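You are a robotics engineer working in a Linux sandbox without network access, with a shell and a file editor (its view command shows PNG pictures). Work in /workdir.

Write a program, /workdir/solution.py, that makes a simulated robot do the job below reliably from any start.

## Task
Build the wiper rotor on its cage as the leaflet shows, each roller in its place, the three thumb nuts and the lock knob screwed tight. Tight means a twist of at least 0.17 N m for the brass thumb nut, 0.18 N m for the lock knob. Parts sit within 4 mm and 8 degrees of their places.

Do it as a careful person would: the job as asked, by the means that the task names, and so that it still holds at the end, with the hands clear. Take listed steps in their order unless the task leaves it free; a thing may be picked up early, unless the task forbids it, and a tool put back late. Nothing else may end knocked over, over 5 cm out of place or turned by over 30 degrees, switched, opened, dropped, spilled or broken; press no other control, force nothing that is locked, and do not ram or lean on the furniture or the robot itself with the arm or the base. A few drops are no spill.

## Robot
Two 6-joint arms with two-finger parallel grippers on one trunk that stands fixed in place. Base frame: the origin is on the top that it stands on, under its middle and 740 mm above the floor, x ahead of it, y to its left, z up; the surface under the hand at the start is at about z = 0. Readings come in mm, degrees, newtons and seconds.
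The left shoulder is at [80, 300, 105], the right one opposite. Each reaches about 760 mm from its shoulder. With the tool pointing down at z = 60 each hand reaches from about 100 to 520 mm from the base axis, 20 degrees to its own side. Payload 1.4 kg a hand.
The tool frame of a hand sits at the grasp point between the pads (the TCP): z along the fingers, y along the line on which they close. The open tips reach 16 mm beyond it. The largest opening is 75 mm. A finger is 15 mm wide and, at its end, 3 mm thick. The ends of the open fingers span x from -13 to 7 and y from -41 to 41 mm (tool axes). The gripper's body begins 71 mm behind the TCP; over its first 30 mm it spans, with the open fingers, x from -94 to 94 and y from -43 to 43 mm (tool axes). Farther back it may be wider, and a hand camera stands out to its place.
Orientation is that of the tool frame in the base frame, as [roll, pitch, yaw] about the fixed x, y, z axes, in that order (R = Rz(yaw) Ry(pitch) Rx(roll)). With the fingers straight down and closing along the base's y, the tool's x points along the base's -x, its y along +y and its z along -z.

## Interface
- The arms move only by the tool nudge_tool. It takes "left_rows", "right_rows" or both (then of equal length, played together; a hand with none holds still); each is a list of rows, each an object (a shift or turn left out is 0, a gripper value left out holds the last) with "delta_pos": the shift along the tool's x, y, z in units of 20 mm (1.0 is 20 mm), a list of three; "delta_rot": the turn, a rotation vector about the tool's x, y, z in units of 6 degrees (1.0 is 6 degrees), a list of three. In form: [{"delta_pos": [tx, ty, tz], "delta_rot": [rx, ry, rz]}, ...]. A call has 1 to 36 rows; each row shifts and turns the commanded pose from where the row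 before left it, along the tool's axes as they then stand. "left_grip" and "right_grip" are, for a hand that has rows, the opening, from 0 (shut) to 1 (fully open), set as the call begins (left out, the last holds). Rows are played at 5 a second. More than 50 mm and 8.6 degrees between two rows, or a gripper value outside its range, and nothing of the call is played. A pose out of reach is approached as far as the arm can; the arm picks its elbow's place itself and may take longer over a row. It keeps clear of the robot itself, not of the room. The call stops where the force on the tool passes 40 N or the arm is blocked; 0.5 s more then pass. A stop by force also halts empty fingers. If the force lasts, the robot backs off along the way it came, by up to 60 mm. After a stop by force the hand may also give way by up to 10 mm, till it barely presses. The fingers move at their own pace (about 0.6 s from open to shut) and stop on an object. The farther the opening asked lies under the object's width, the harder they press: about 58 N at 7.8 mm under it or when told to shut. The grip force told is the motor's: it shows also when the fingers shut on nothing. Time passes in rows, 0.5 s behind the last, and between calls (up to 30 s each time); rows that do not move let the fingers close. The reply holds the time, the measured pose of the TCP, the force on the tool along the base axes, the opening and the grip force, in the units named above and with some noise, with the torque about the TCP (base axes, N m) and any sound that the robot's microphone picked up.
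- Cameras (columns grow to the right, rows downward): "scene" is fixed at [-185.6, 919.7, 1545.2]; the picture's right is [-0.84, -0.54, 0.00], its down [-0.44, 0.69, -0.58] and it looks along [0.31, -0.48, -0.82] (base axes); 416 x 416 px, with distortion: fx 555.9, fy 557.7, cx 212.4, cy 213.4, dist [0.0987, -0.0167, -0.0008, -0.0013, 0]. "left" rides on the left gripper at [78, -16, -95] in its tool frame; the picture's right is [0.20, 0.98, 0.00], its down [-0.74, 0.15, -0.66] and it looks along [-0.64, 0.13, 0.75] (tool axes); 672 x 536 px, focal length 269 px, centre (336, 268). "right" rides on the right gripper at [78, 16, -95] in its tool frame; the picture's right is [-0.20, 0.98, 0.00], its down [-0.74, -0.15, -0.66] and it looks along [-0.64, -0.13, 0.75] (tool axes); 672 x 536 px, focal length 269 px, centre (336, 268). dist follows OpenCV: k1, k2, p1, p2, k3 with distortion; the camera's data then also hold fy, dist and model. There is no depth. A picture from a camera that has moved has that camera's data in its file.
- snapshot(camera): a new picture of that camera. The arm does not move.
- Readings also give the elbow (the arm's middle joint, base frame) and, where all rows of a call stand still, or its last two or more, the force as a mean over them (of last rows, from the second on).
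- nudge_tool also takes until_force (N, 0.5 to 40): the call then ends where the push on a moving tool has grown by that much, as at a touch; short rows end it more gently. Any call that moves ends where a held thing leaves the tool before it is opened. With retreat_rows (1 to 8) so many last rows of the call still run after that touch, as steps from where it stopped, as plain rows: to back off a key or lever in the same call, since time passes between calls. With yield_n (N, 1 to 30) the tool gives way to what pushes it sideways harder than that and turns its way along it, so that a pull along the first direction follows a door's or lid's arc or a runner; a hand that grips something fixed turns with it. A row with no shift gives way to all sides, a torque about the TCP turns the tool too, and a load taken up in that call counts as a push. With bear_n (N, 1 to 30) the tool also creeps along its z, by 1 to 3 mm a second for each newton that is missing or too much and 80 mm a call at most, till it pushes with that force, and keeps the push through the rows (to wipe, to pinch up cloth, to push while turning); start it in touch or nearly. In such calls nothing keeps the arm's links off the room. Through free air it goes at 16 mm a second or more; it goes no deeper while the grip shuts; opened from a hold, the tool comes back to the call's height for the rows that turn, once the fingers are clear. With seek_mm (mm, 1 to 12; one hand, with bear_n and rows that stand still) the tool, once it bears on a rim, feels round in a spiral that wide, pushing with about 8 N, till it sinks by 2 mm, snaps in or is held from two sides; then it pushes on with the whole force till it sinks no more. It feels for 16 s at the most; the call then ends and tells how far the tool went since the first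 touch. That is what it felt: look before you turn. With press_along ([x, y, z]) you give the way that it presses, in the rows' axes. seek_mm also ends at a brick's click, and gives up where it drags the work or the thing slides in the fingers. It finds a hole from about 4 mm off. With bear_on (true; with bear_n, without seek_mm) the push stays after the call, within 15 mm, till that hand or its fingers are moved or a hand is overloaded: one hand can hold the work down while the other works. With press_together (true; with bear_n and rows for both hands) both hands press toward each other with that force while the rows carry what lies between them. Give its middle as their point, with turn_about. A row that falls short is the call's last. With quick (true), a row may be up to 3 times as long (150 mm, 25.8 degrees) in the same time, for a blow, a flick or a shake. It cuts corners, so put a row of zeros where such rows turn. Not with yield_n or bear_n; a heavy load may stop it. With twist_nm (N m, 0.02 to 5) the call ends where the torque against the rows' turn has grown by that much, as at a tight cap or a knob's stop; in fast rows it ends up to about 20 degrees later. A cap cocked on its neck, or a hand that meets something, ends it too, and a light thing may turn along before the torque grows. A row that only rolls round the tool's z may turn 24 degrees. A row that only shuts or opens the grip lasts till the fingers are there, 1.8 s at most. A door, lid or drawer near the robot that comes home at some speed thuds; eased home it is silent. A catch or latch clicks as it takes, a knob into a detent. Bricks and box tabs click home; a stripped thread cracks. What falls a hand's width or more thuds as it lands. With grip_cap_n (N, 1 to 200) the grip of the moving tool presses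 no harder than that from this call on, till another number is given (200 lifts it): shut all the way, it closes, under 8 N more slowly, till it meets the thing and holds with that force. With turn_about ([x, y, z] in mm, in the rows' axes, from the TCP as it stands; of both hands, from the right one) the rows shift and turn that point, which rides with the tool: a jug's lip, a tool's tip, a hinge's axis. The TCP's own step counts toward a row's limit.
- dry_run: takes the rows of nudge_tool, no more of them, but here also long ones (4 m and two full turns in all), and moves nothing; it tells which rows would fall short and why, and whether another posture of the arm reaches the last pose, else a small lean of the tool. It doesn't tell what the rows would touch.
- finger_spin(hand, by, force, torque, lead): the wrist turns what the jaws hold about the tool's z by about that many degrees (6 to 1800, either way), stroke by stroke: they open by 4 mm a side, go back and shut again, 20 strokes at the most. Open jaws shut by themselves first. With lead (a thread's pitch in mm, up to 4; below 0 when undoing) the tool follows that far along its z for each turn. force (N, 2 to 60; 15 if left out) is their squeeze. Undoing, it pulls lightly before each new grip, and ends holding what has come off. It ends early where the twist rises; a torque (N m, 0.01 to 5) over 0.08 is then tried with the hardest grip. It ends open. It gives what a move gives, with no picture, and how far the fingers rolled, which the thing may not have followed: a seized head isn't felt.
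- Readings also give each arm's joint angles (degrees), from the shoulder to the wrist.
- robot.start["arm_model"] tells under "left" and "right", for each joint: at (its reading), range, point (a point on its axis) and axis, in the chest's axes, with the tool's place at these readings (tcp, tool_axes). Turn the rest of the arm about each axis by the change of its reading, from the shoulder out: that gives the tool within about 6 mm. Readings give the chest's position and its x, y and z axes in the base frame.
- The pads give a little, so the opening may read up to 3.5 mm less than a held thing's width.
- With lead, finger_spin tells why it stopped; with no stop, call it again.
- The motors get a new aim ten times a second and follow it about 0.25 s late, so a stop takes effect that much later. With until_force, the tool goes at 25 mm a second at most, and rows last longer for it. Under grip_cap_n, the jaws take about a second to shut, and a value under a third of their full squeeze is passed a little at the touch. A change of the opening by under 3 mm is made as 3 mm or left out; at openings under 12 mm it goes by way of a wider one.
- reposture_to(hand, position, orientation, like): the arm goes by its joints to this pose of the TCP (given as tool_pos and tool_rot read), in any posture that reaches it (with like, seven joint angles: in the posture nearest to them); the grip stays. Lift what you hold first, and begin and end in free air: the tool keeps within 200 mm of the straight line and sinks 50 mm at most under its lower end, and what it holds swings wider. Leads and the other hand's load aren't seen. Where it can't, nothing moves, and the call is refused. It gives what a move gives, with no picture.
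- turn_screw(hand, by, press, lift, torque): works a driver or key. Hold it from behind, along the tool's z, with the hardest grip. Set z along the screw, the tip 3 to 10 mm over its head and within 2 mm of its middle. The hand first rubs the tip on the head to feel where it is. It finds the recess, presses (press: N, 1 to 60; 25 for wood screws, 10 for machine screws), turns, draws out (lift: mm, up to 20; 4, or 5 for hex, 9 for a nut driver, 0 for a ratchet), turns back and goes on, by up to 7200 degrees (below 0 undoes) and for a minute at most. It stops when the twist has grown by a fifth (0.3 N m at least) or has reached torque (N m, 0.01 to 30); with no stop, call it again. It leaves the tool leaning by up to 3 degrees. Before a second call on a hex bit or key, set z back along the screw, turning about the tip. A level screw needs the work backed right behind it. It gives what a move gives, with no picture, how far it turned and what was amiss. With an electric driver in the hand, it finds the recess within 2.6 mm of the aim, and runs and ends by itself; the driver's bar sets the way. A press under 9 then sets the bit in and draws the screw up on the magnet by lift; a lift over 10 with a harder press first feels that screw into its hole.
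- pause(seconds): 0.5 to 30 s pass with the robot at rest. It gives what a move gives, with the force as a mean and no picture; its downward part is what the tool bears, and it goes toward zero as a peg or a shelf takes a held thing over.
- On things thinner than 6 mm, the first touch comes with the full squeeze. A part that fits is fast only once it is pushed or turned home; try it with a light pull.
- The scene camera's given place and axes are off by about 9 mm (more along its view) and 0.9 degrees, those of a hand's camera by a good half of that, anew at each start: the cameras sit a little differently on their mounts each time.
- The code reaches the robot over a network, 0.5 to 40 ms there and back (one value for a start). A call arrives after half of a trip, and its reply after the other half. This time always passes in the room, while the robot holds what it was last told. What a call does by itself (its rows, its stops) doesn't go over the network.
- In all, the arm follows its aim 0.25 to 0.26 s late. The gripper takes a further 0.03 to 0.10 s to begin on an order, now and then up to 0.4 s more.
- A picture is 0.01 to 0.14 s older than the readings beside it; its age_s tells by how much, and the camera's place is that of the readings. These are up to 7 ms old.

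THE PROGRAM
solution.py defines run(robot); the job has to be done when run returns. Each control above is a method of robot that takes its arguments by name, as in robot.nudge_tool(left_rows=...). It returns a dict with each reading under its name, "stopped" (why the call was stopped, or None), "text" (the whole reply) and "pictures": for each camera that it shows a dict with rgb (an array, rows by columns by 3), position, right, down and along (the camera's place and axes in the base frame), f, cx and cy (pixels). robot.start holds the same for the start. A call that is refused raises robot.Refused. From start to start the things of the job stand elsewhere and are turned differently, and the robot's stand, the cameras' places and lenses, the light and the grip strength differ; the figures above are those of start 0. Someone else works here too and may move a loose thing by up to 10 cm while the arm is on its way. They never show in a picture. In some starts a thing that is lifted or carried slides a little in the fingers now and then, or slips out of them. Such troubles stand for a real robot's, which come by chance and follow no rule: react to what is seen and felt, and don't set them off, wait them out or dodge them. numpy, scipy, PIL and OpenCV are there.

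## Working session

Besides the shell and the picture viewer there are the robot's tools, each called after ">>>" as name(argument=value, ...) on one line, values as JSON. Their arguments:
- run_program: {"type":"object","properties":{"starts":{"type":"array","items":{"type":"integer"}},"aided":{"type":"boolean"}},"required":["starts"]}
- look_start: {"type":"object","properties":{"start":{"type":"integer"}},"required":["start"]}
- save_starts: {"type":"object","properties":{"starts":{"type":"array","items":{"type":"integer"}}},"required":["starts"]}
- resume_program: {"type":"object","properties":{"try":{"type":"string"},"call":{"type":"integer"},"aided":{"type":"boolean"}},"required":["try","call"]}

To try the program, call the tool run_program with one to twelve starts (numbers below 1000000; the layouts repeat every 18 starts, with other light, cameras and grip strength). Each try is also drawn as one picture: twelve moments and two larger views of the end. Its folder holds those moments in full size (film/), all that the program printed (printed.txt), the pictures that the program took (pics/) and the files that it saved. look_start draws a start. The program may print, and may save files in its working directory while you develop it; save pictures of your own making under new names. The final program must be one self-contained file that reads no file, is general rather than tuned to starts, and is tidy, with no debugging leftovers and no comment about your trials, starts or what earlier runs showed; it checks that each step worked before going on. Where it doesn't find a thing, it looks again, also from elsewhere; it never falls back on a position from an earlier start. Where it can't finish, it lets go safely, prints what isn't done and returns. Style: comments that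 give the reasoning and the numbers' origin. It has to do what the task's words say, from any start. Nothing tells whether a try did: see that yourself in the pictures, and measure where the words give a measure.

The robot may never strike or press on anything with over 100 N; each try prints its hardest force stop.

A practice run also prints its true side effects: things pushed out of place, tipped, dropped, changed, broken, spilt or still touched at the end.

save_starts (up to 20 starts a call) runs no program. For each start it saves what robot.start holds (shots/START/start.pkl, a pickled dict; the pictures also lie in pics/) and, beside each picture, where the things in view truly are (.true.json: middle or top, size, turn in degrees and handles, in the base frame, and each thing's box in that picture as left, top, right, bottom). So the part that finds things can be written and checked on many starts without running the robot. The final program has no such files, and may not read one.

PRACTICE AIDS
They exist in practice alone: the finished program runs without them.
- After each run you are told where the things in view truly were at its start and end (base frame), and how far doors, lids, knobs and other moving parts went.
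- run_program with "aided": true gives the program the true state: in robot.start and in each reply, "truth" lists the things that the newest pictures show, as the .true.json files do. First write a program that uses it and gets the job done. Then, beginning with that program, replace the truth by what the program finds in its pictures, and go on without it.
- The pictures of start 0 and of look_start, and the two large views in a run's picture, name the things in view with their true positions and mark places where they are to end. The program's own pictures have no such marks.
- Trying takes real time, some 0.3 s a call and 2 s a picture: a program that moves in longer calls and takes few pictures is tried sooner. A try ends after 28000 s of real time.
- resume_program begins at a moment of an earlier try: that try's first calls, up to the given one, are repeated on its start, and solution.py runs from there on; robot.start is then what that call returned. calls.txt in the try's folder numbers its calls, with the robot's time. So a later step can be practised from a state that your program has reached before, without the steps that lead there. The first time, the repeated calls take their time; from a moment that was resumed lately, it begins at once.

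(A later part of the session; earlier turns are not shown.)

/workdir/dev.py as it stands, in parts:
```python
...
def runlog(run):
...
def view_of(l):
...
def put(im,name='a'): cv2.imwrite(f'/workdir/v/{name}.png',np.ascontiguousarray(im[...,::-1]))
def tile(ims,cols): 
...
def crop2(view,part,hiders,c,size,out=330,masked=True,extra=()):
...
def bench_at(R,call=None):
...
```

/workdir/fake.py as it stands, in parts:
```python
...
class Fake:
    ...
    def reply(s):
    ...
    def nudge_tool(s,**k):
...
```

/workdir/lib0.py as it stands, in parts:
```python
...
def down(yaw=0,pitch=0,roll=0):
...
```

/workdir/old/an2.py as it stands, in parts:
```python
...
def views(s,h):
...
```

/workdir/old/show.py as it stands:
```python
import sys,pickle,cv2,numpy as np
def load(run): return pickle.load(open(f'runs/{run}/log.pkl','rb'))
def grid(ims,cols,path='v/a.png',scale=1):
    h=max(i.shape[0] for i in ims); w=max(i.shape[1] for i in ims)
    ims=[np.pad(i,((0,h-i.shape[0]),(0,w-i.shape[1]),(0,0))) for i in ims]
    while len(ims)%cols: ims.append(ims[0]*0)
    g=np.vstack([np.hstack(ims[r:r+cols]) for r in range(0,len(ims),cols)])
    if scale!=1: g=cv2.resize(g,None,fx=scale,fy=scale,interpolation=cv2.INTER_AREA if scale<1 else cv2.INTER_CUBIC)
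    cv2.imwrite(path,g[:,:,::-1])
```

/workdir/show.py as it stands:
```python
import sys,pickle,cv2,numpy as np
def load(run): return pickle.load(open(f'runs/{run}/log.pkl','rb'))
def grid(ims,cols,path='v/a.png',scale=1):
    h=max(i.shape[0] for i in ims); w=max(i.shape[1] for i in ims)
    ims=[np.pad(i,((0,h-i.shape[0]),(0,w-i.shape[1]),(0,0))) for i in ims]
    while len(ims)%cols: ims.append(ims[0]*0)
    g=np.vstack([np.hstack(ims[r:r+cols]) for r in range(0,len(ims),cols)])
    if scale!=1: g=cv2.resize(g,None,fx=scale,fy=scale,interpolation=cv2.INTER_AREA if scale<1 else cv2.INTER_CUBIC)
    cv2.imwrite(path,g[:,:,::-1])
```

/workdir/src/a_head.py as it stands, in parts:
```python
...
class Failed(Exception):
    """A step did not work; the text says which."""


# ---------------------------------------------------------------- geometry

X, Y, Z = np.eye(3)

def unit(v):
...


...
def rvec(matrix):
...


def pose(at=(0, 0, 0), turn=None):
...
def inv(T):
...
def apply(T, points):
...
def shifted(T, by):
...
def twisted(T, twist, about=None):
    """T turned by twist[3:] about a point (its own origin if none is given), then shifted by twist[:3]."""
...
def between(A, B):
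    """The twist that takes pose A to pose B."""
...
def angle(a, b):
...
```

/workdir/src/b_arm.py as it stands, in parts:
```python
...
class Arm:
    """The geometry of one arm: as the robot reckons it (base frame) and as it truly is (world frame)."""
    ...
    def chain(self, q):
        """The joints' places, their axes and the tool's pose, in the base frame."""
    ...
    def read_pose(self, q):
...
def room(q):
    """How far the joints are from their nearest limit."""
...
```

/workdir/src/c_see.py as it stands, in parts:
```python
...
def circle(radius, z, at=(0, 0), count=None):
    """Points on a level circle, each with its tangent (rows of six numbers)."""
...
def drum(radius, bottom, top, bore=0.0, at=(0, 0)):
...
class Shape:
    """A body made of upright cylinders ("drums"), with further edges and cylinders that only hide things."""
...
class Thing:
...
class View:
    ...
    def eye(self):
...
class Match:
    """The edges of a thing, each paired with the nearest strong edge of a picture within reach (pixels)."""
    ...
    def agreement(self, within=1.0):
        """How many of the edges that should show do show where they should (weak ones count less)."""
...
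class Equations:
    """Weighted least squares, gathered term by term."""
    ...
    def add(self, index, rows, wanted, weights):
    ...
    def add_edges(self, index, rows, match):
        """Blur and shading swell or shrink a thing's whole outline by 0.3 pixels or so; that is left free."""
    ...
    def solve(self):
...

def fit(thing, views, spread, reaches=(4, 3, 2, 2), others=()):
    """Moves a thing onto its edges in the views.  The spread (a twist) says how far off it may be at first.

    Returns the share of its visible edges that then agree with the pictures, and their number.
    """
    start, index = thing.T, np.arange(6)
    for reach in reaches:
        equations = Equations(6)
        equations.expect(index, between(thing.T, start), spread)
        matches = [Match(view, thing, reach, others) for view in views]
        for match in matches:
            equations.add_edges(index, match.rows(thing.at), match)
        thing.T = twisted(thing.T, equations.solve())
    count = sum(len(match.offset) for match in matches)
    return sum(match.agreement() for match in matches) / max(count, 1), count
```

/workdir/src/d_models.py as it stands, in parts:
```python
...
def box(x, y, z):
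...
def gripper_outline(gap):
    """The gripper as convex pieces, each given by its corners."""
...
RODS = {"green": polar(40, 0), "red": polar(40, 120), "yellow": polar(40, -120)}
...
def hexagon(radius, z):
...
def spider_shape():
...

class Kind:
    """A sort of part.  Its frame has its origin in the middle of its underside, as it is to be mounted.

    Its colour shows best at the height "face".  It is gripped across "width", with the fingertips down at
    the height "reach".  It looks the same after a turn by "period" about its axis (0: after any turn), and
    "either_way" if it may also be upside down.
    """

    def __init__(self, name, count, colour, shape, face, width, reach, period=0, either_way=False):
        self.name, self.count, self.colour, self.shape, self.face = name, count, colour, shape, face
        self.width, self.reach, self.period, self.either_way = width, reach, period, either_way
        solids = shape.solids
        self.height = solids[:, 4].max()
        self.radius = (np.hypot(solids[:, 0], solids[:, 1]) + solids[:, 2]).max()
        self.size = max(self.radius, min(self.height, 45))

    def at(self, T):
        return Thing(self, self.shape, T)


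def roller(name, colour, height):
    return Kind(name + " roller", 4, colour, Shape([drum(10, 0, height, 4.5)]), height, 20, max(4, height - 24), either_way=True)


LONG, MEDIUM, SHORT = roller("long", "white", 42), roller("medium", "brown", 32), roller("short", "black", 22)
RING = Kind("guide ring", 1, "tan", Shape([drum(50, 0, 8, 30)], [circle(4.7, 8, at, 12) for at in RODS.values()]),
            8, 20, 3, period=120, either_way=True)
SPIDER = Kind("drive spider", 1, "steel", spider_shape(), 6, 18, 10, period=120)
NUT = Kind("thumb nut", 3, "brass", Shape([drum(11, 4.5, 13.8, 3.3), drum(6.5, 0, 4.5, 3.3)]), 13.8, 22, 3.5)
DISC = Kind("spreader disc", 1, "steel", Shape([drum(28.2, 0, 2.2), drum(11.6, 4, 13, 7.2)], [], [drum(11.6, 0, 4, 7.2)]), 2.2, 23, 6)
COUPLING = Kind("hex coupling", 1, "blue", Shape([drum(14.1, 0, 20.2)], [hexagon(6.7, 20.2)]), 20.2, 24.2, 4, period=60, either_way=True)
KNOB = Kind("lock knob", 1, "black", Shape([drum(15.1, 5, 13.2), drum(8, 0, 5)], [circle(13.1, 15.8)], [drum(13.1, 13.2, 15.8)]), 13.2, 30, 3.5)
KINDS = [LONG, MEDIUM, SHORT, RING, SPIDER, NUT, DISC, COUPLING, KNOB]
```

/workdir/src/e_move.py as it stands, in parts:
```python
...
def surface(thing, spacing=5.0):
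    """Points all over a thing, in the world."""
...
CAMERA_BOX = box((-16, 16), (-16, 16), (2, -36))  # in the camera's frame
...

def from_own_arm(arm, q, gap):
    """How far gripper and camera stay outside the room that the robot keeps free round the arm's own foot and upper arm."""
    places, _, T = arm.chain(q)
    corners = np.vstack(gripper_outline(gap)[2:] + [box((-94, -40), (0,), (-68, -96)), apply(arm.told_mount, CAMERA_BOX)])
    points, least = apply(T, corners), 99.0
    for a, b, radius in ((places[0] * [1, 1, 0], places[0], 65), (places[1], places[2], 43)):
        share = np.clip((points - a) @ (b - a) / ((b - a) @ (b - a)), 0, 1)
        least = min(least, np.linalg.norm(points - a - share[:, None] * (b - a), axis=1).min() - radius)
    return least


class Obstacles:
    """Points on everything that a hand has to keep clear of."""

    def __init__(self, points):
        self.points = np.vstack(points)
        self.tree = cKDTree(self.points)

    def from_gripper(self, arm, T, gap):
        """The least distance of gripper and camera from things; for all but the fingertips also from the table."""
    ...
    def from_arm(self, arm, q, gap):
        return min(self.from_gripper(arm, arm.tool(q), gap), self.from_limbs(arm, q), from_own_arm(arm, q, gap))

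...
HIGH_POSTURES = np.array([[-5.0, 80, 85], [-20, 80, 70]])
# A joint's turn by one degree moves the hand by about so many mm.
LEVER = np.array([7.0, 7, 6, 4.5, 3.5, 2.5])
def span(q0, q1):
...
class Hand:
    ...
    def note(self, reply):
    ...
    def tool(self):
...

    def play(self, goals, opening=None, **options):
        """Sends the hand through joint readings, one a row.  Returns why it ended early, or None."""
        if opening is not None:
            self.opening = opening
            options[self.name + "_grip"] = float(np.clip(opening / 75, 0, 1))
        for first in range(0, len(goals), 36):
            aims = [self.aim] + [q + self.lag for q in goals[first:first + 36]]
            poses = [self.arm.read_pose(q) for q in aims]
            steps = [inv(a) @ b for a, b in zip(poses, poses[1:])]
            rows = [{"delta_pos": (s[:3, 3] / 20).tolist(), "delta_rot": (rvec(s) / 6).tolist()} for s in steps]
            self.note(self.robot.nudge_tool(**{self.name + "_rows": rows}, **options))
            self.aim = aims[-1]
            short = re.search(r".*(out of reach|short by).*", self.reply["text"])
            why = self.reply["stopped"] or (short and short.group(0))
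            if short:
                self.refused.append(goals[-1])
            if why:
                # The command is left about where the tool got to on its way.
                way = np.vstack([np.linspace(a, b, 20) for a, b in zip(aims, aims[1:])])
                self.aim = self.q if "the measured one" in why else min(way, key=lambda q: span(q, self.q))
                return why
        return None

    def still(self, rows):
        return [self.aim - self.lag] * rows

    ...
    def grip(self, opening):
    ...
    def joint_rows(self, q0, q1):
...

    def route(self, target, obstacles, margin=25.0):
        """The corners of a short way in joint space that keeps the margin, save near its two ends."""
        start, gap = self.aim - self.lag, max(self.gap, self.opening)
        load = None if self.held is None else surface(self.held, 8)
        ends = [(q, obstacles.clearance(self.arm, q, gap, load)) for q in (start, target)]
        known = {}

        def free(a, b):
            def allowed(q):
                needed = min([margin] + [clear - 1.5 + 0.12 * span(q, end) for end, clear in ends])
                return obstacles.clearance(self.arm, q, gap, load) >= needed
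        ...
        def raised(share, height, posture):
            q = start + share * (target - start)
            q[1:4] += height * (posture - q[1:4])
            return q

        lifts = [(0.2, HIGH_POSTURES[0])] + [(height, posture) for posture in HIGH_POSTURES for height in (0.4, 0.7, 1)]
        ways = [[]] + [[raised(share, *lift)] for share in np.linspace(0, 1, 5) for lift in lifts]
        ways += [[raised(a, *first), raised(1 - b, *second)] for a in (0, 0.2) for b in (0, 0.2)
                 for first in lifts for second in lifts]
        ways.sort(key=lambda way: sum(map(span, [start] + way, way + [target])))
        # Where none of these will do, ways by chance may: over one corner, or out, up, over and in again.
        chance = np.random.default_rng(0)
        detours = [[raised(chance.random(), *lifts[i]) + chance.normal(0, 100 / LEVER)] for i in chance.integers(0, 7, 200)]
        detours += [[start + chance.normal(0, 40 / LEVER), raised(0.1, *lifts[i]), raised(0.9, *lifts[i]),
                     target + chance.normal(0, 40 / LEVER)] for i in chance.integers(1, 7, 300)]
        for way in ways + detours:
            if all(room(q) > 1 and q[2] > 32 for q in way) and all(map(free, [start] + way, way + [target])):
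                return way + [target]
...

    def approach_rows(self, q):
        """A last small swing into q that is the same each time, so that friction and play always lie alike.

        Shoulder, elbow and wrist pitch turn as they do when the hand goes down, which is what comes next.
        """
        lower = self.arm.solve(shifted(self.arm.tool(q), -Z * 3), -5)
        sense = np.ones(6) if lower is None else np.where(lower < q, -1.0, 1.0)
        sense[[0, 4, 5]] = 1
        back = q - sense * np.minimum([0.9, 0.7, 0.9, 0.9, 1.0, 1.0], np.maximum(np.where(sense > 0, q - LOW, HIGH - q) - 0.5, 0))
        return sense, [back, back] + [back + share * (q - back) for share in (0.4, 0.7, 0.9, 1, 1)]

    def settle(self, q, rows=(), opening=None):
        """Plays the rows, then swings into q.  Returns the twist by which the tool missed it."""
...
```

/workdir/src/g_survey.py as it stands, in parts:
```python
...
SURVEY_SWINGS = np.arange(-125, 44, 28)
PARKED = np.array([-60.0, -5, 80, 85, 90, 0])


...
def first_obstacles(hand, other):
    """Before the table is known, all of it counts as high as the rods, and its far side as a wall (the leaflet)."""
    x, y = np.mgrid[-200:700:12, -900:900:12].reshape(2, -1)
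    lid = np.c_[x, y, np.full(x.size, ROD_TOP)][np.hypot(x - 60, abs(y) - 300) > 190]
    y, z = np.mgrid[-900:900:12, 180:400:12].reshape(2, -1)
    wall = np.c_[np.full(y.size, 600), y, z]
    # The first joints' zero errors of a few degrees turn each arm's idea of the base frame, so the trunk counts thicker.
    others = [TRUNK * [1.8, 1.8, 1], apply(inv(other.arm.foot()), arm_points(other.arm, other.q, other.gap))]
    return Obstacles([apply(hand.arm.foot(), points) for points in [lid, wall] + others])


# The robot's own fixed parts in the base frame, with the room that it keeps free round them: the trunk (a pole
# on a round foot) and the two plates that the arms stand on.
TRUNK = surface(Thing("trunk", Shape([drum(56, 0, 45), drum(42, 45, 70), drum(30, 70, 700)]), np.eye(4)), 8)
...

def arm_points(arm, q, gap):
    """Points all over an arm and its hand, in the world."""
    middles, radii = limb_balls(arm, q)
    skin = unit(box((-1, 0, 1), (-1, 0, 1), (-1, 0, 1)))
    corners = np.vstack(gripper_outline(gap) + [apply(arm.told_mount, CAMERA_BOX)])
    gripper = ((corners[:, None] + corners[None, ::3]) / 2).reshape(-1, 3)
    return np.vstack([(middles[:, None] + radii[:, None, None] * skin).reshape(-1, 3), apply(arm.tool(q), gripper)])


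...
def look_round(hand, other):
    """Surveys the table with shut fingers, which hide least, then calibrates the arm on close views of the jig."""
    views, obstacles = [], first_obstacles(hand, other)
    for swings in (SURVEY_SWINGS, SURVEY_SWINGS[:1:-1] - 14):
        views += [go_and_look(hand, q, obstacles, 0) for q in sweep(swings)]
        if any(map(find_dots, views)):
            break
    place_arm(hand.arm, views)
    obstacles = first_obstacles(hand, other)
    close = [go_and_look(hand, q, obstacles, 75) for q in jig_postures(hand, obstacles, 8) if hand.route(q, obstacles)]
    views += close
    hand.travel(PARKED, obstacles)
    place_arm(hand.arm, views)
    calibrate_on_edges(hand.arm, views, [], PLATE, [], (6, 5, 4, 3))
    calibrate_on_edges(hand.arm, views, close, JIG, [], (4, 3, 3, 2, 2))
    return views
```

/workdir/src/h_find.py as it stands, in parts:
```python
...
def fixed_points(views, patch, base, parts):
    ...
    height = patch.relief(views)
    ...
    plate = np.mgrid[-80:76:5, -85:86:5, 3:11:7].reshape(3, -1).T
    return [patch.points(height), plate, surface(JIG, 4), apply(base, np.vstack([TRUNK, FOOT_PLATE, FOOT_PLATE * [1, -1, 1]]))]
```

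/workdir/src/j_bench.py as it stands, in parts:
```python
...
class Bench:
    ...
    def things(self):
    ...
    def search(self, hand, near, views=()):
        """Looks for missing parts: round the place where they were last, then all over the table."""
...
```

View /workdir/v/a.png

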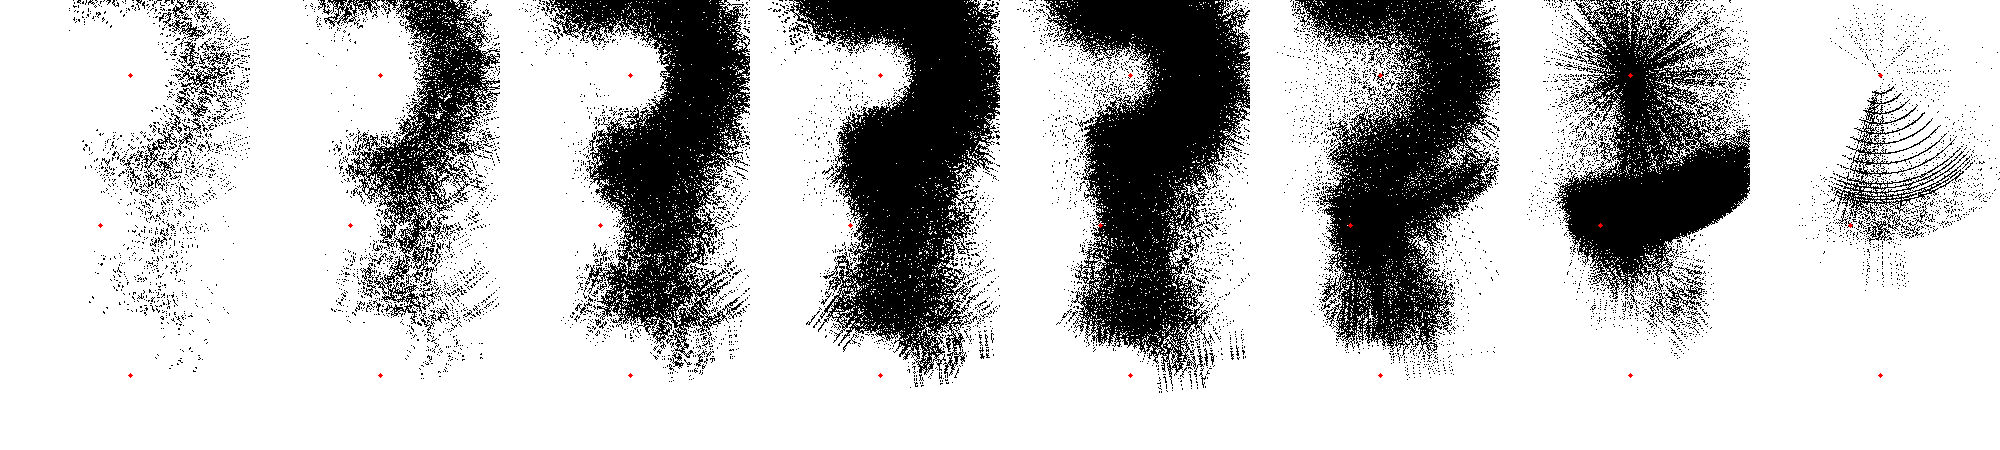

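```bash
cd /workdir && export OMP_NUM_THREADS=1 && cat > t1.py <<'E'
exec(open('dev.py').read())
D=[]
for s in (2,3):
    o,m=pickle.load(open(f'runs/020_start{s}/dry.pkl','rb')); D+=[x+(m[x[0]=='right'],) for x in o]
def seg(p,a,b):
    t=np.clip((p-a)@(b-a)/((b-a)@(b-a)),0,1); return np.linalg.norm(p-a-t[:,None]*(b-a),axis=1).min()
def dense(c): return ((c[:,None]+c[None])/2).reshape(-1,3)
def cyl(p,c,r,h): return np.hypot(np.maximum(np.hypot(p[:,0]-c[0],p[:,1]-c[1])-r,0),np.maximum(p[:,2]-h,0)).min()
def feats(A,q,gap):
    pl,ax,T=A.chain(q); O=Arm(-A.side,np.eye(4)).chain(PARKED)[0]; G=gripper_outline(gap)
    g=dict(tip=apply(T,np.vstack(G[:2])),body=apply(T,np.vstack([dense(G[2]),dense(G[3]),dense(G[4])])),cam=apply(T,dense(apply(A.told_mount,CAMERA_BOX))),
           motor=np.linspace(pl[4],apply(T,[-44,0,-110]),4),wrist=np.linspace(pl[3],pl[4],4),fore=np.linspace(pl[2],pl[3],12))
    f={}
    for n,p in g.items():
        caps=dict(foot=(pl[0]*[1,1,0],pl[0]),sh=(pl[1]-30*ax[1],pl[1]+30*ax[1]),upper=(pl[1],pl[2]),ofoot=(O[0]*[1,1,0],O[0]),oupper=(O[1],O[2]))
        for x0 in (0,-15):
            for lean in (.15,.22,.3): caps['pole%d_%.2f'%(x0,lean)]=(X*x0,X*x0+700*(Z-lean*X))
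        for k,(a,b) in caps.items():
            if not (k=='upper' and n in('fore','wrist')): f[n,k]=seg(p,a,b)
        for h in (20,35,50): f[n,'base%d'%h]=cyl(p,(0,0),40,h)
        for zz in (0,20):
            d=np.maximum(np.maximum([24,200,-50]-np.c_[p[:,0],abs(p[:,1]),p[:,2]],np.c_[p[:,0],abs(p[:,1]),p[:,2]]-[96,400,zz]),0); f[n,'plate%d'%zz]=np.linalg.norm(d,axis=1).min()
    return f
free,bad=[],[]
for name,which,way,text,gap,oq,m in D:
    A=Arm(1 if name=='left' else -1,m); r=re.search(r'row (\d+): [^;]*; short by ([\d.]+)',text); k=int(r.group(1)) if r else len(way)
    free+=[feats(A,way[i],gap) for i in (k-1,k-2)]
    if r: bad.append((feats(A,way[k],gap),float(r.group(2)),which,k,way[k]))
keys=list(free[0]); F=np.array([[f[k] for k in keys] for f in free]); B=np.array([[f[0][k] for k in keys] for f in bad]); t=np.sort(F,0)[4]; left=np.ones(len(B),bool)
for it in range(16):
    c=((B<t+2)&left[:,None]).sum(0)*(t>0.5); i=c.argmax()
    if not c[i]: break
    print(keys[i],np.sort(F[:,i])[[0,4,10,25]],c[i]); left&=~(B[:,i]<t[i]+2)
print('left',left.sum(),np.bincount([b[2] for b,l in zip(bad,left) if l]),np.bincount([b[3] for b,l in zip(bad,left) if l]))
print({k:np.sort(F[:,i])[[0,2,6]].round().tolist() for i,k in enumerate(keys) if k[1] in('plate20','ofoot','oupper') and k[0] in('tip','body','cam')})
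for b in [b for b,l in zip(bad,left) if l and b[3]>22 and b[2]==0][:10]:
    r=sorted((b[0][k]-t[i],k) for i,k in enumerate(keys) if t[i]>.5)[:3]; print(b[1],b[4].round(),[(round(x),k) for x,k in r])
E
python3 t1.py
```

```text
('body', 'pole0_0.30') [27.3  32.99 34.68 36.98] 122
('body', 'upper') [36.87 40.9  42.38 45.53] 107
('cam', 'upper') [21.59 24.58 26.56 30.29] 48
('cam', 'pole0_0.30') [ 6.42 19.71 23.42 26.54] 35
('cam', 'foot') [37.83 45.3  49.17 51.9 ] 19
('tip', 'pole0_0.22') [ 7.17 24.68 27.95 36.57] 18
('wrist', 'oupper') [117.99 134.93 141.31 150.72] 12
('body', 'base35') [12.14 19.66 22.92 29.4 ] 8
('wrist', 'sh') [105.41 115.92 120.89 125.33] 7
('tip', 'foot') [59.39 60.84 66.03 70.68] 5
('body', 'pole0_0.15') [0.22 0.99 1.8  3.18] 5
('body', 'plate20') [ 9.17 14.87 19.6  23.43] 5
('cam', 'sh') [15.46 20.   22.55 27.28] 5
('tip', 'base35') [14.06 17.84 20.65 24.05] 4
('cam', 'pole0_0.15') [ 2.45  3.52  5.22 11.1 ] 4
('motor', 'upper') [ 93.95 100.15 102.71 109.41] 3
left 174 [110  20  44] [ 0  0  0  0  0  0  0  0  0  0  0  1  0  4  2  1  1  1  1  0  3  2  2  7  5 15 17 34 35 20 23]
{('tip', 'ofoot'): [61.0, 66.0, 75.0], ('tip', 'oupper'): [70.0, 75.0, 84.0], ('tip', 'plate20'): [1.0, 4.0, 6.0], ('body', 'ofoot'): [56.0, 60.0, 63.0], ('body', 'oupper'): [37.0, 51.0, 54.0], ('body', 'plate20'): [9.0, 12.0, 16.0], ('cam', 'ofoot'): [65.0, 86.0, 97.0], ('cam', 'oupper'): [66.0, 67.0, 95.0], ('cam', 'plate20'): [9.0, 16.0, 24.0]}
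4.0 [-47. -37. 152.  64. 136.  89.] [(5, ('body', 'upper')), (8, ('motor', 'sh')), (10, ('wrist', 'foot'))]
14.0 [-73. -24. 152.  56.  78.  71.] [(-2, ('motor', 'plate20')), (3, ('body', 'plate20')), (4, ('motor', 'plate0'))]
12.0 [-104.  -28.  144.   74.   78.   50.] [(2, ('body', 'sh')), (6, ('body', 'upper')), (7, ('body', 'foot'))]
7.0 [ 34. -38. 146.  71.  85. -84.] [(6, ('body', 'upper')), (7, ('motor', 'upper')), (7, ('motor', 'foot'))]
9.0 [ 81. -13. 136.  75.  87.   8.] [(8, ('cam', 'upper')), (9, ('tip', 'foot')), (15, ('tip', 'upper'))]
4.0 [ 87. -27. 138.  53.  86. -13.] [(5, ('cam', 'foot')), (6, ('cam', 'upper')), (18, ('cam', 'sh'))]
5.0 [ 26. -47. 135.  81.  98.  39.] [(-4, ('tip', 'upper')), (2, ('tip', 'foot')), (4, ('body', 'upper'))]
7.0 [-97. -42. 140.  81.  86. -80.] [(4, ('body', 'upper')), (5, ('tip', 'upper')), (10, ('body', 'foot'))]
4.0 [ 88. -15. 144.  71. 110. -42.] [(8, ('body', 'sh')), (11, ('body', 'upper')), (13, ('body', 'foot'))]
15.0 [-17. -14. 140.  62.  89.   9.] [(4, ('cam', 'foot')), (8, ('cam', 'upper')), (8, ('cam', 'sh'))]
```

```bash
cd /workdir && export OMP_NUM_THREADS=1 && cat >> dev.py <<'E'
def state_before(R,call): return bench_at(R,max(k for k in R['marks'] if k!='fixed' and k<=call))
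def shot(R,call): return [l for l in R['log'] if l['call']==call][0]
E
cat > t1.py <<'E'
exec(open('dev.py').read())
ims=[]
for run,calls in (('019_start3',((696,DISC),(729,KNOB),(283,SPIDER))),('019_start6',((634,DISC),(667,KNOB),(586,NUT)))):
    R=runlog(run)
    for c,k in calls:
        v=view_of(shot(R,c)); b=state_before(R,c); p=min([p for p in b.loose if p.kind is k],key=lambda p:np.linalg.norm(p.at-v.tool[:3,3])); T=p.T
        r=fit(p,[v],[5,5,.2,.01,.01,5],(12,8,5,3,2,2),b.things()); print(c,r,between(T,p.T))
        ims.append(crop2(v,p,b.things(),p.at+Z*8,k.size+14,480))
put(tile(ims,3))
E
python3 t1.py
```

```text
696 (0.5372597830636161, 126) [ 2.32 -3.19  0.34 -0.   -0.    0.  ]
729 (0.7205226732336957, 69) [ 1.39 -2.33  0.08  0.    0.    0.  ]
283 (0.6909342693037777, 249) [-0.27  1.29  0.24  0.   -0.   -0.05]
634 (0.5019849346530053, 124) [ 1.07 -1.91  0.06 -0.   -0.    0.  ]
667 (0.2767477726590806, 69) [2.71 1.08 0.02 0.   0.   0.  ]
586 (0.6277026396531326, 52) [ 1.91 -4.06  0.08  0.    0.    0.  ]
```

View /workdir/v/a.png

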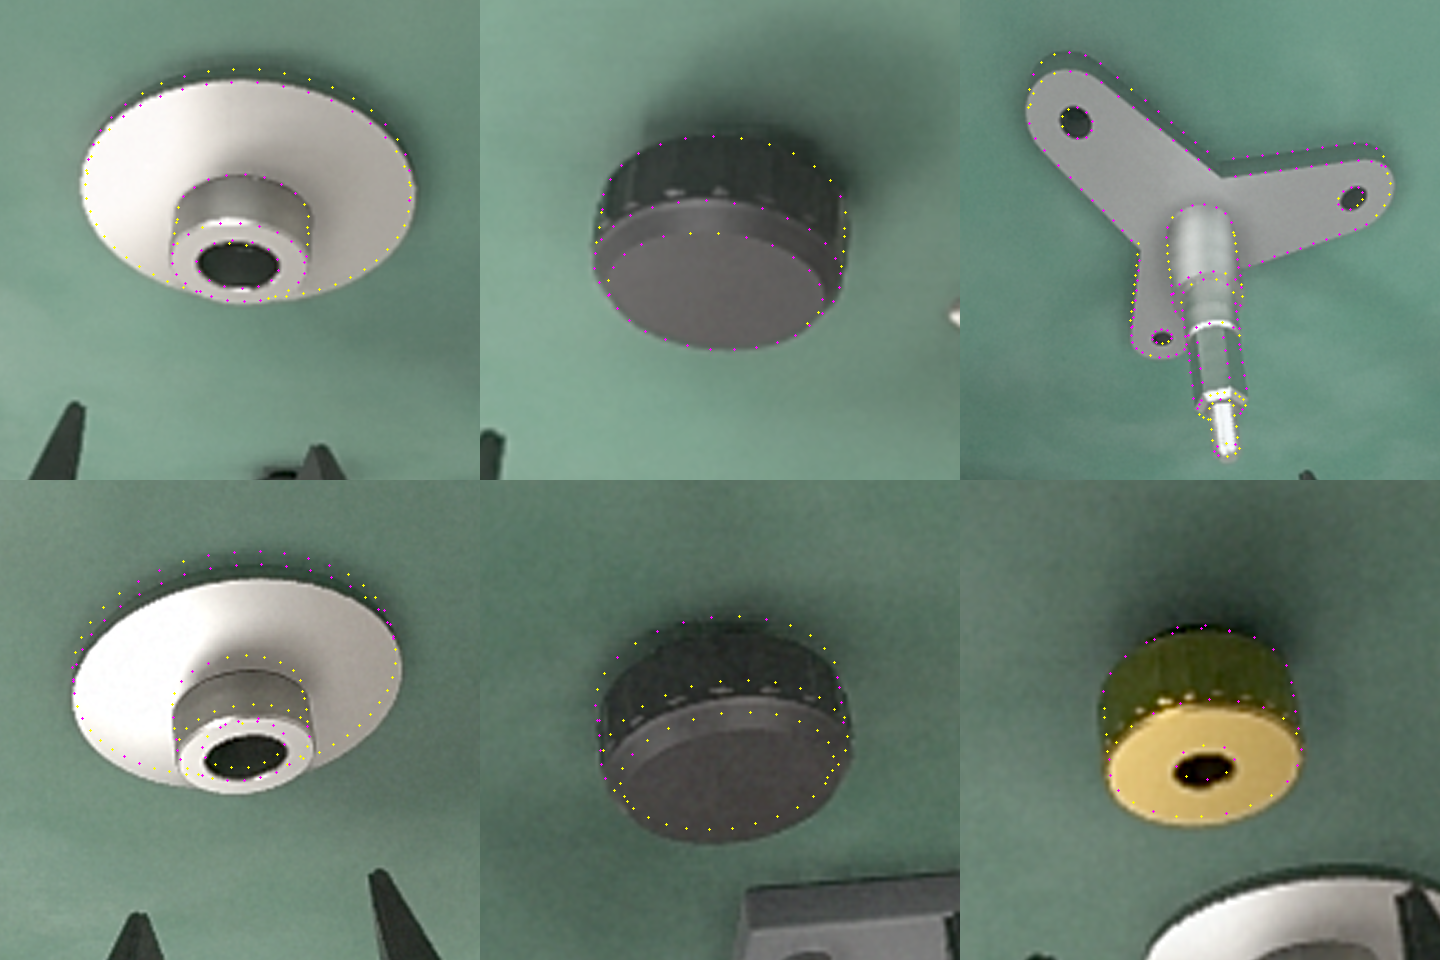

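```bash
cd /workdir && cp -r src old/src_019 && python3 - <<'E'
import re
def sub(f,old,new,count=1):
    s=open(f).read(); assert old in s,(f,old[:60]); open(f,'w').write(s.replace(old,new,count))
def cut(f,a,b,new):
    s=open(f).read(); i=s.index(a); j=s.index(b,i) if b else len(s); open(f,'w').write(s[:i]+new+s[j:])

sub('src/a_head.py','''    """A step did not work; the text says which."""
''','''    """A step did not work; the text says which."""


class Blocked(Failed):
    """A move was given up before it began."""
''')

# ---- fitting
cut('src/c_see.py','def fit(thing',None,'''def fit(thing, views, spread, reaches, others=(), axes=np.eye(3), masked=True):
    """Moves a thing onto its edges in the views.  The spread (a twist, in the given axes) says how far off it may be.

    Returns the share of its visible edges that then agree with the pictures.
    """
    start, index, to_axes = thing.T, np.arange(6), np.kron(np.eye(2), axes.T)
    for reach in reaches:
        equations = Equations(6)
        equations.add(index, to_axes, to_axes @ between(thing.T, start), np.asarray(spread, float) ** -2)
        matches = [Match(view, thing, reach, others, masked) for view in views]
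        for match in matches:
            equations.add_edges(index, match.rows(thing.at), match)
        thing.T = twisted(thing.T, equations.solve())
    return share_of(matches, 1)


def share_of(matches, within):
    """A few edges may agree by chance, so fewer than 25 count as 25."""
    return sum(match.agreement(within) for match in matches) / max(sum(len(match.offset) for match in matches), 25)


def best_fit(kind, starts, views, spread, others, axes=np.eye(3), masked=True, keep=4):
    """Round parts have many edges side by side, and a fit can catch on the wrong ones.  So it is begun from
    the most promising of many poses.  Returns the best share and the part.
    """
    def promise(T):
        return share_of([Match(view, kind.at(T), 3, others, masked) for view in views[:3]], 2)

    parts = [kind.at(T) for T in sorted(starts, key=promise, reverse=True)[:keep]]
    return max([(fit(part, views, spread, (4, 3, 2, 2), others, axes, masked), part) for part in parts], key=lambda pair: pair[0])


def around(T, radius, spacing):
    """The pose shifted to the points of a level grid."""
    steps = np.arange(-(radius // spacing), radius // spacing + 1) * spacing
    return [shifted(T, [x, y, 0]) for x in steps for y in steps if math.hypot(x, y) <= radius + 0.1]
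''')

# ---- kinds
cut('src/d_models.py','class Kind:',None,'''class Kind:
    """A sort of part.  Its frame has its origin in the middle of its underside, as it is to be mounted.

    Its colour shows best at the height "face".  It is gripped across "width": when upright with the fingertips
    down at the height "reach", when lying at its "waist".  It looks the same after a turn by "period" about its
    axis (0: after any turn), and "either_way" if it may also be upside down.  After a fall its axis has one of
    the "tilts", and it settles into such a tilt by itself from "catch" degrees off (by its centre of weight).
    """

    def __init__(self, name, count, colour, shape, face, width, reach, waist, tilts, catch, period=0, either_way=False):
        self.name, self.count, self.colour, self.shape, self.face = name, count, colour, shape, face
        self.width, self.reach, self.waist, self.tilts, self.catch = width, reach, waist, tilts, catch
        self.period, self.either_way = period, either_way
        solids = shape.solids
        self.height = solids[:, 4].max()
        self.radius = (np.hypot(solids[:, 0], solids[:, 1]) + solids[:, 2]).max()
        self.size = max(self.radius, min(self.height, 45))

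    def at(self, T):
        return Part(self, self.shape, T)

    def resting(self, spot, turn):
        """The part, so turned, with its waist over the spot and its lowest point as high as the spot."""
        part = self.at(pose(spot - turn @ Z * self.waist, turn))
        return self.at(shifted(part.T, Z * (spot[2] - part.heights()[0])))


class Part(Thing):
    @property
    def tilt(self):
        tilt = angle(self.T[:3, 2], Z)
        return min(tilt, 180 - tilt) if self.kind.either_way else tilt

    @property
    def upright(self):
        return self.tilt < 25

    @property
    def middle(self):
        return apply(self.T, Z * self.kind.waist)

    def heights(self):
        """How high its lowest and its highest point are."""
        x, y, radius, bottom, top, _ = self.shape.solids.T
        ends = np.array([apply(self.T, np.c_[x, y, z])[:, 2] for z in (bottom, top)])
        rim = radius * math.sin(math.radians(self.tilt))
        return (ends - rim).min(), (ends + rim).max()


def roller(name, colour, height):
    return Kind(name + " roller", 4, colour, Shape([drum(10, 0, height, 4.5)]), face=height, width=20,
                reach=max(4, height - 24), waist=height / 2, tilts=(0, 90), catch=11, either_way=True)


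LONG, MEDIUM, SHORT = roller("long", "white", 42), roller("medium", "brown", 32), roller("short", "black", 22)
RING = Kind("guide ring", 1, "tan", Shape([drum(50, 0, 8, 30)], [circle(4.7, 8, at, 12) for at in RODS.values()]),
            face=8, width=20, reach=3, waist=4, tilts=(0,), catch=11, period=120, either_way=True)
SPIDER = Kind("drive spider", 1, "steel", spider_shape(),
              face=6, width=18, reach=10, waist=20, tilts=(0, 110), catch=36, period=120)
NUT = Kind("thumb nut", 3, "brass", Shape([drum(11, 4.5, 13.8, 3.3), drum(6.5, 0, 4.5, 3.3)]),
           face=13.8, width=22, reach=3.5, waist=9, tilts=(0, 45, 90, 180), catch=16)
DISC = Kind("spreader disc", 1, "steel", Shape([drum(28.2, 0, 2.2), drum(11.6, 4, 13, 7.2)], [], [drum(11.6, 0, 4, 7.2)]),
            face=2.2, width=23, reach=6, waist=1, tilts=(0, 180), catch=66)
COUPLING = Kind("hex coupling", 1, "blue", Shape([drum(14.1, 0, 20.2)], [hexagon(6.7, 20.2)]),
                face=20.2, width=24.2, reach=4, waist=10, tilts=(0, 90), catch=16, period=60, either_way=True)
KNOB = Kind("lock knob", 1, "black", Shape([drum(15.1, 5, 13.2), drum(8, 0, 5)], [circle(13.1, 15.8)], [drum(13.1, 13.2, 15.8)]),
            face=13.2, width=30, reach=3.5, waist=9, tilts=(0, 90, 180), catch=11)
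KINDS = [LONG, MEDIUM, SHORT, RING, SPIDER, NUT, DISC, COUPLING, KNOB]


''')

# ---- the robot's own keep-out
cut('src/e_move.py','def from_own_arm','class Obstacles','''TRUNK_LEAN = np.array([-0.28, 0, 1])


def from_robot(arm, q, gap):
    """How far the hand stays outside the room that the robot keeps free round its own body, going by its readings.

    The sizes come from where dry_run draws the line; they are good to about 10 mm.  The other arm counts as parked.
    """
    places, _, T = arm.chain(q)
    other = arm.chain(PARKED)[0] * [1, -1, 1]
    outline = gripper_outline(gap)
    groups = [(apply(T, np.vstack(outline + [box((-94, -40), (0,), (-68, -96))])), 0),
              (apply(T @ arm.told_mount, CAMERA_BOX), -14), (np.linspace(places[3], apply(T, [-44, 0, -110]), 5), 30)]
    points = np.vstack([group for group, _ in groups])
    thickness = np.concatenate([np.full(len(group), size) for group, size in groups])
    least = np.linalg.norm(np.maximum(abs(abs(points) - [60, 300, 0]) - [36, 100, 20], 0), axis=1).min() - 6
    for a, b, radius in ((places[0] * [1, 1, 0], places[0], 62), (places[1], places[2], 44), (other[0] * [1, 1, 0], other[0], 62),
                         (other[1], other[2], 52), (0 * Z, 12 * Z, 60), (0 * Z, 700 * TRUNK_LEAN, 36)):
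        share = np.clip((points - a) @ (b - a) / ((b - a) @ (b - a)), 0, 1)
        least = min(least, (np.linalg.norm(points - a - share[:, None] * (b - a), axis=1) - thickness).min() - radius)
    return least


# Within this distance of the line that from_robot draws, on either side, the robot itself has to be asked.
DOUBT = 12.0


''')
sub('src/e_move.py','from_own_arm(arm, q, gap))','from_robot(arm, q, gap) + DOUBT)')
sub('src/e_move.py','''# A joint's turn''','''PARKED = np.array([-60.0, -5, 80, 85, 90, 0])
# A joint's turn''')
sub('src/g_survey.py','PARKED = np.array([-60.0, -5, 80, 85, 90, 0])\n','')
cut('src/e_move.py','    def play(self','    def still','''    def rows(self, goals):
        poses = [self.arm.read_pose(q) for q in [self.aim] + [q + self.lag for q in goals]]
        steps = [inv(a) @ b for a, b in zip(poses, poses[1:])]
        return {self.name + "_rows": [{"delta_pos": (s[:3, 3] / 20).tolist(), "delta_rot": (rvec(s) / 6).tolist()} for s in steps]}

    def play(self, goals, opening=None, **options):
        """Sends the hand through joint readings, one a row.  Returns why it ended early, or None."""
        if opening is not None:
            self.opening = opening
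            options[self.name + "_grip"] = float(np.clip(opening / 75, 0, 1))
        for first in range(0, len(goals), 36):
            some = goals[first:first + 36]
            aims = [self.aim] + [q + self.lag for q in some]
            self.note(self.robot.nudge_tool(**self.rows(some), **options))
            self.aim = aims[-1]
            short = re.search(r".*(out of reach|short by).*", self.reply["text"])
            why = self.reply["stopped"] or (short and short.group(0))
            if short:
                self.refused.append(goals[-1])
            if why:
                # The command is left about where the tool got to on its way.
                way = np.vstack([np.linspace(a, b, 20) for a, b in zip(aims, aims[1:])])
                self.aim = self.q if "the measured one" in why else min(way, key=lambda q: span(q, self.q))
                return why
        return None

    def allowed(self, goals):
        """Whether the robot will go through these readings.  Where they come near its body, it is asked."""
        if min(from_robot(self.arm, q, self.opening) for q in goals) > DOUBT:
            return True
        some = [goals[i] for i in np.unique(np.linspace(0, len(goals) - 1, 36).round().astype(int))]
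        return "short" not in self.robot.dry_run(**self.rows(some))["text"]

''')
cut('src/e_move.py','        ways.sort(key=lambda way: sum','    def approach_rows','''        # In a tight corner the hand first has to back out, straight up or along its fingers; likewise at the other end.
        exits = [[out for T in [self.arm.tool(q)] for by in (Z, -T[:3, 2], Z - T[:3, 2]) for length in (45, 90)
                  for out in [self.arm.solve(shifted(T, unit(by) * length))] if out is not None and free(q, out)]
                 for q in (start, target)]
        ways.sort(key=lambda way: sum(map(span, [start] + way, way + [target])))
        # Where none of these will do, ways by chance may.
        chance = np.random.default_rng(0)

        def detour():
            middle = [raised(share, *lifts[chance.integers(7)]) + chance.normal(0, chance.choice([1, 100]) / LEVER)
                      for share in np.sort(chance.random(chance.integers(1, 3)))]
            first, last = ([out[chance.integers(len(out))]] if out else [] for out in exits)
            return first + middle + last

        for way in ways + [detour() for _ in range(400)]:
            if all(room(q) > 1 and q[2] > 32 for q in way) and all(map(free, [start] + way, way + [target])):
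                return way + [target]
        return None

    def travel(self, target, obstacles, opening=None, then=()):
        """Goes to a posture by a free way, provided that the robot will also go on to the postures in "then"."""
        corners = self.route(target, obstacles, max(self.gap, self.opening, opening or 0))
        if corners is None:
            raise Blocked(f"there is no free way for the {self.name} arm")
        starts = [self.aim - self.lag] + corners
        rows = [q for a, b in zip(starts, corners) for q in self.joint_rows(a, b)]
        if then and opening is not None and from_robot(self.arm, then[-1], opening) < DOUBT and opening != self.opening:
            self.grip(opening)
        if not self.allowed(rows + list(then)):
            self.refused.append(([target] + list(then))[-1])
            raise Blocked(f"the {self.name} arm would come too near the robot's body")
        self.settle(target, rows, opening)

''')
sub('src/e_move.py','def route(self, target, obstacles, margin=25.0):','def route(self, target, obstacles, gap, margin=25.0):')
sub('src/e_move.py','start, gap = self.aim - self.lag, max(self.gap, self.opening)','start = self.aim - self.lag')
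sub('src/g_survey.py','if hand.route(q, obstacles)]','if hand.route(q, obstacles, 75)]')
cut('src/g_survey.py',"# The robot's own fixed parts",'def arm_points','''def trunk_points(extra=0.0):
    """The trunk in the base frame: a pole that leans back, on a round foot."""
    foot, pole = (surface(Thing("trunk", Shape([drum(radius + extra, 0, top)]), np.eye(4)), 8) for radius, top in ((48, 35), (26, 700)))
    return np.vstack([foot, pole + pole[:, 2:] * (TRUNK_LEAN - Z)])


# The thin plate that the left arm stands on, in the base frame.
FOOT_PLATE = np.mgrid[24:97:6, 201:400:6, 1:2].reshape(3, -1).T


''')
sub('src/g_survey.py','TRUNK * [1.8, 1.8, 1]','trunk_points(22)')
sub('src/h_find.py','np.vstack([TRUNK,','np.vstack([trunk_points(),')
E
grep -n "fit(\|face_level\|on_face" src/*.py | grep -v "def fit" | cut -c1-150
```

```text
src/c_see.py:288:def best_fit(kind, starts, views, spread, others, axes=np.eye(3), masked=True, keep=4):
src/c_see.py:296:    return max([(fit(part, views, spread, (4, 3, 2, 2), others, axes, masked), part) for part in parts], key=lambda pair: pair[0])
src/h_find.py:56:            face = on_face(pattern, cells).reshape(2 * size + 1, -1)
src/h_find.py:66:def face_level(part):
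src/h_find.py:71:def on_face(part, places):
src/h_find.py:72:    return part.shape.contains(apply(inv(part.T), np.c_[places, np.full(len(places), face_level(part) - 0.5)]))
src/h_find.py:79:    places = places[on_face(part, places)]
src/h_find.py:80:    points = np.c_[places, np.full(len(places), face_level(part))]
src/h_find.py:113:    fit(part, views, spread, (10, 8, 6, 5, 4, 3) if kind is RING else (4, 3, 3), others)
src/h_find.py:116:    share, _ = fit(part, views, spread, (3, 2, 2), others)
src/h_find.py:124:    seen, hits = patch.count(views, kind.colour, face_level(patterns[0]))
src/j_bench.py:144:            share, edges = fit(part, [view], [0.3, 0.3, 1.5, 1, 1, 1], (3, 2, 2), around)
src/k_work.py:87:    share, _ = fit(seen, [view], spread, (12, 8, 5, 3, 2, 2), [thing for thing in bench.things() if thing is not part])
```

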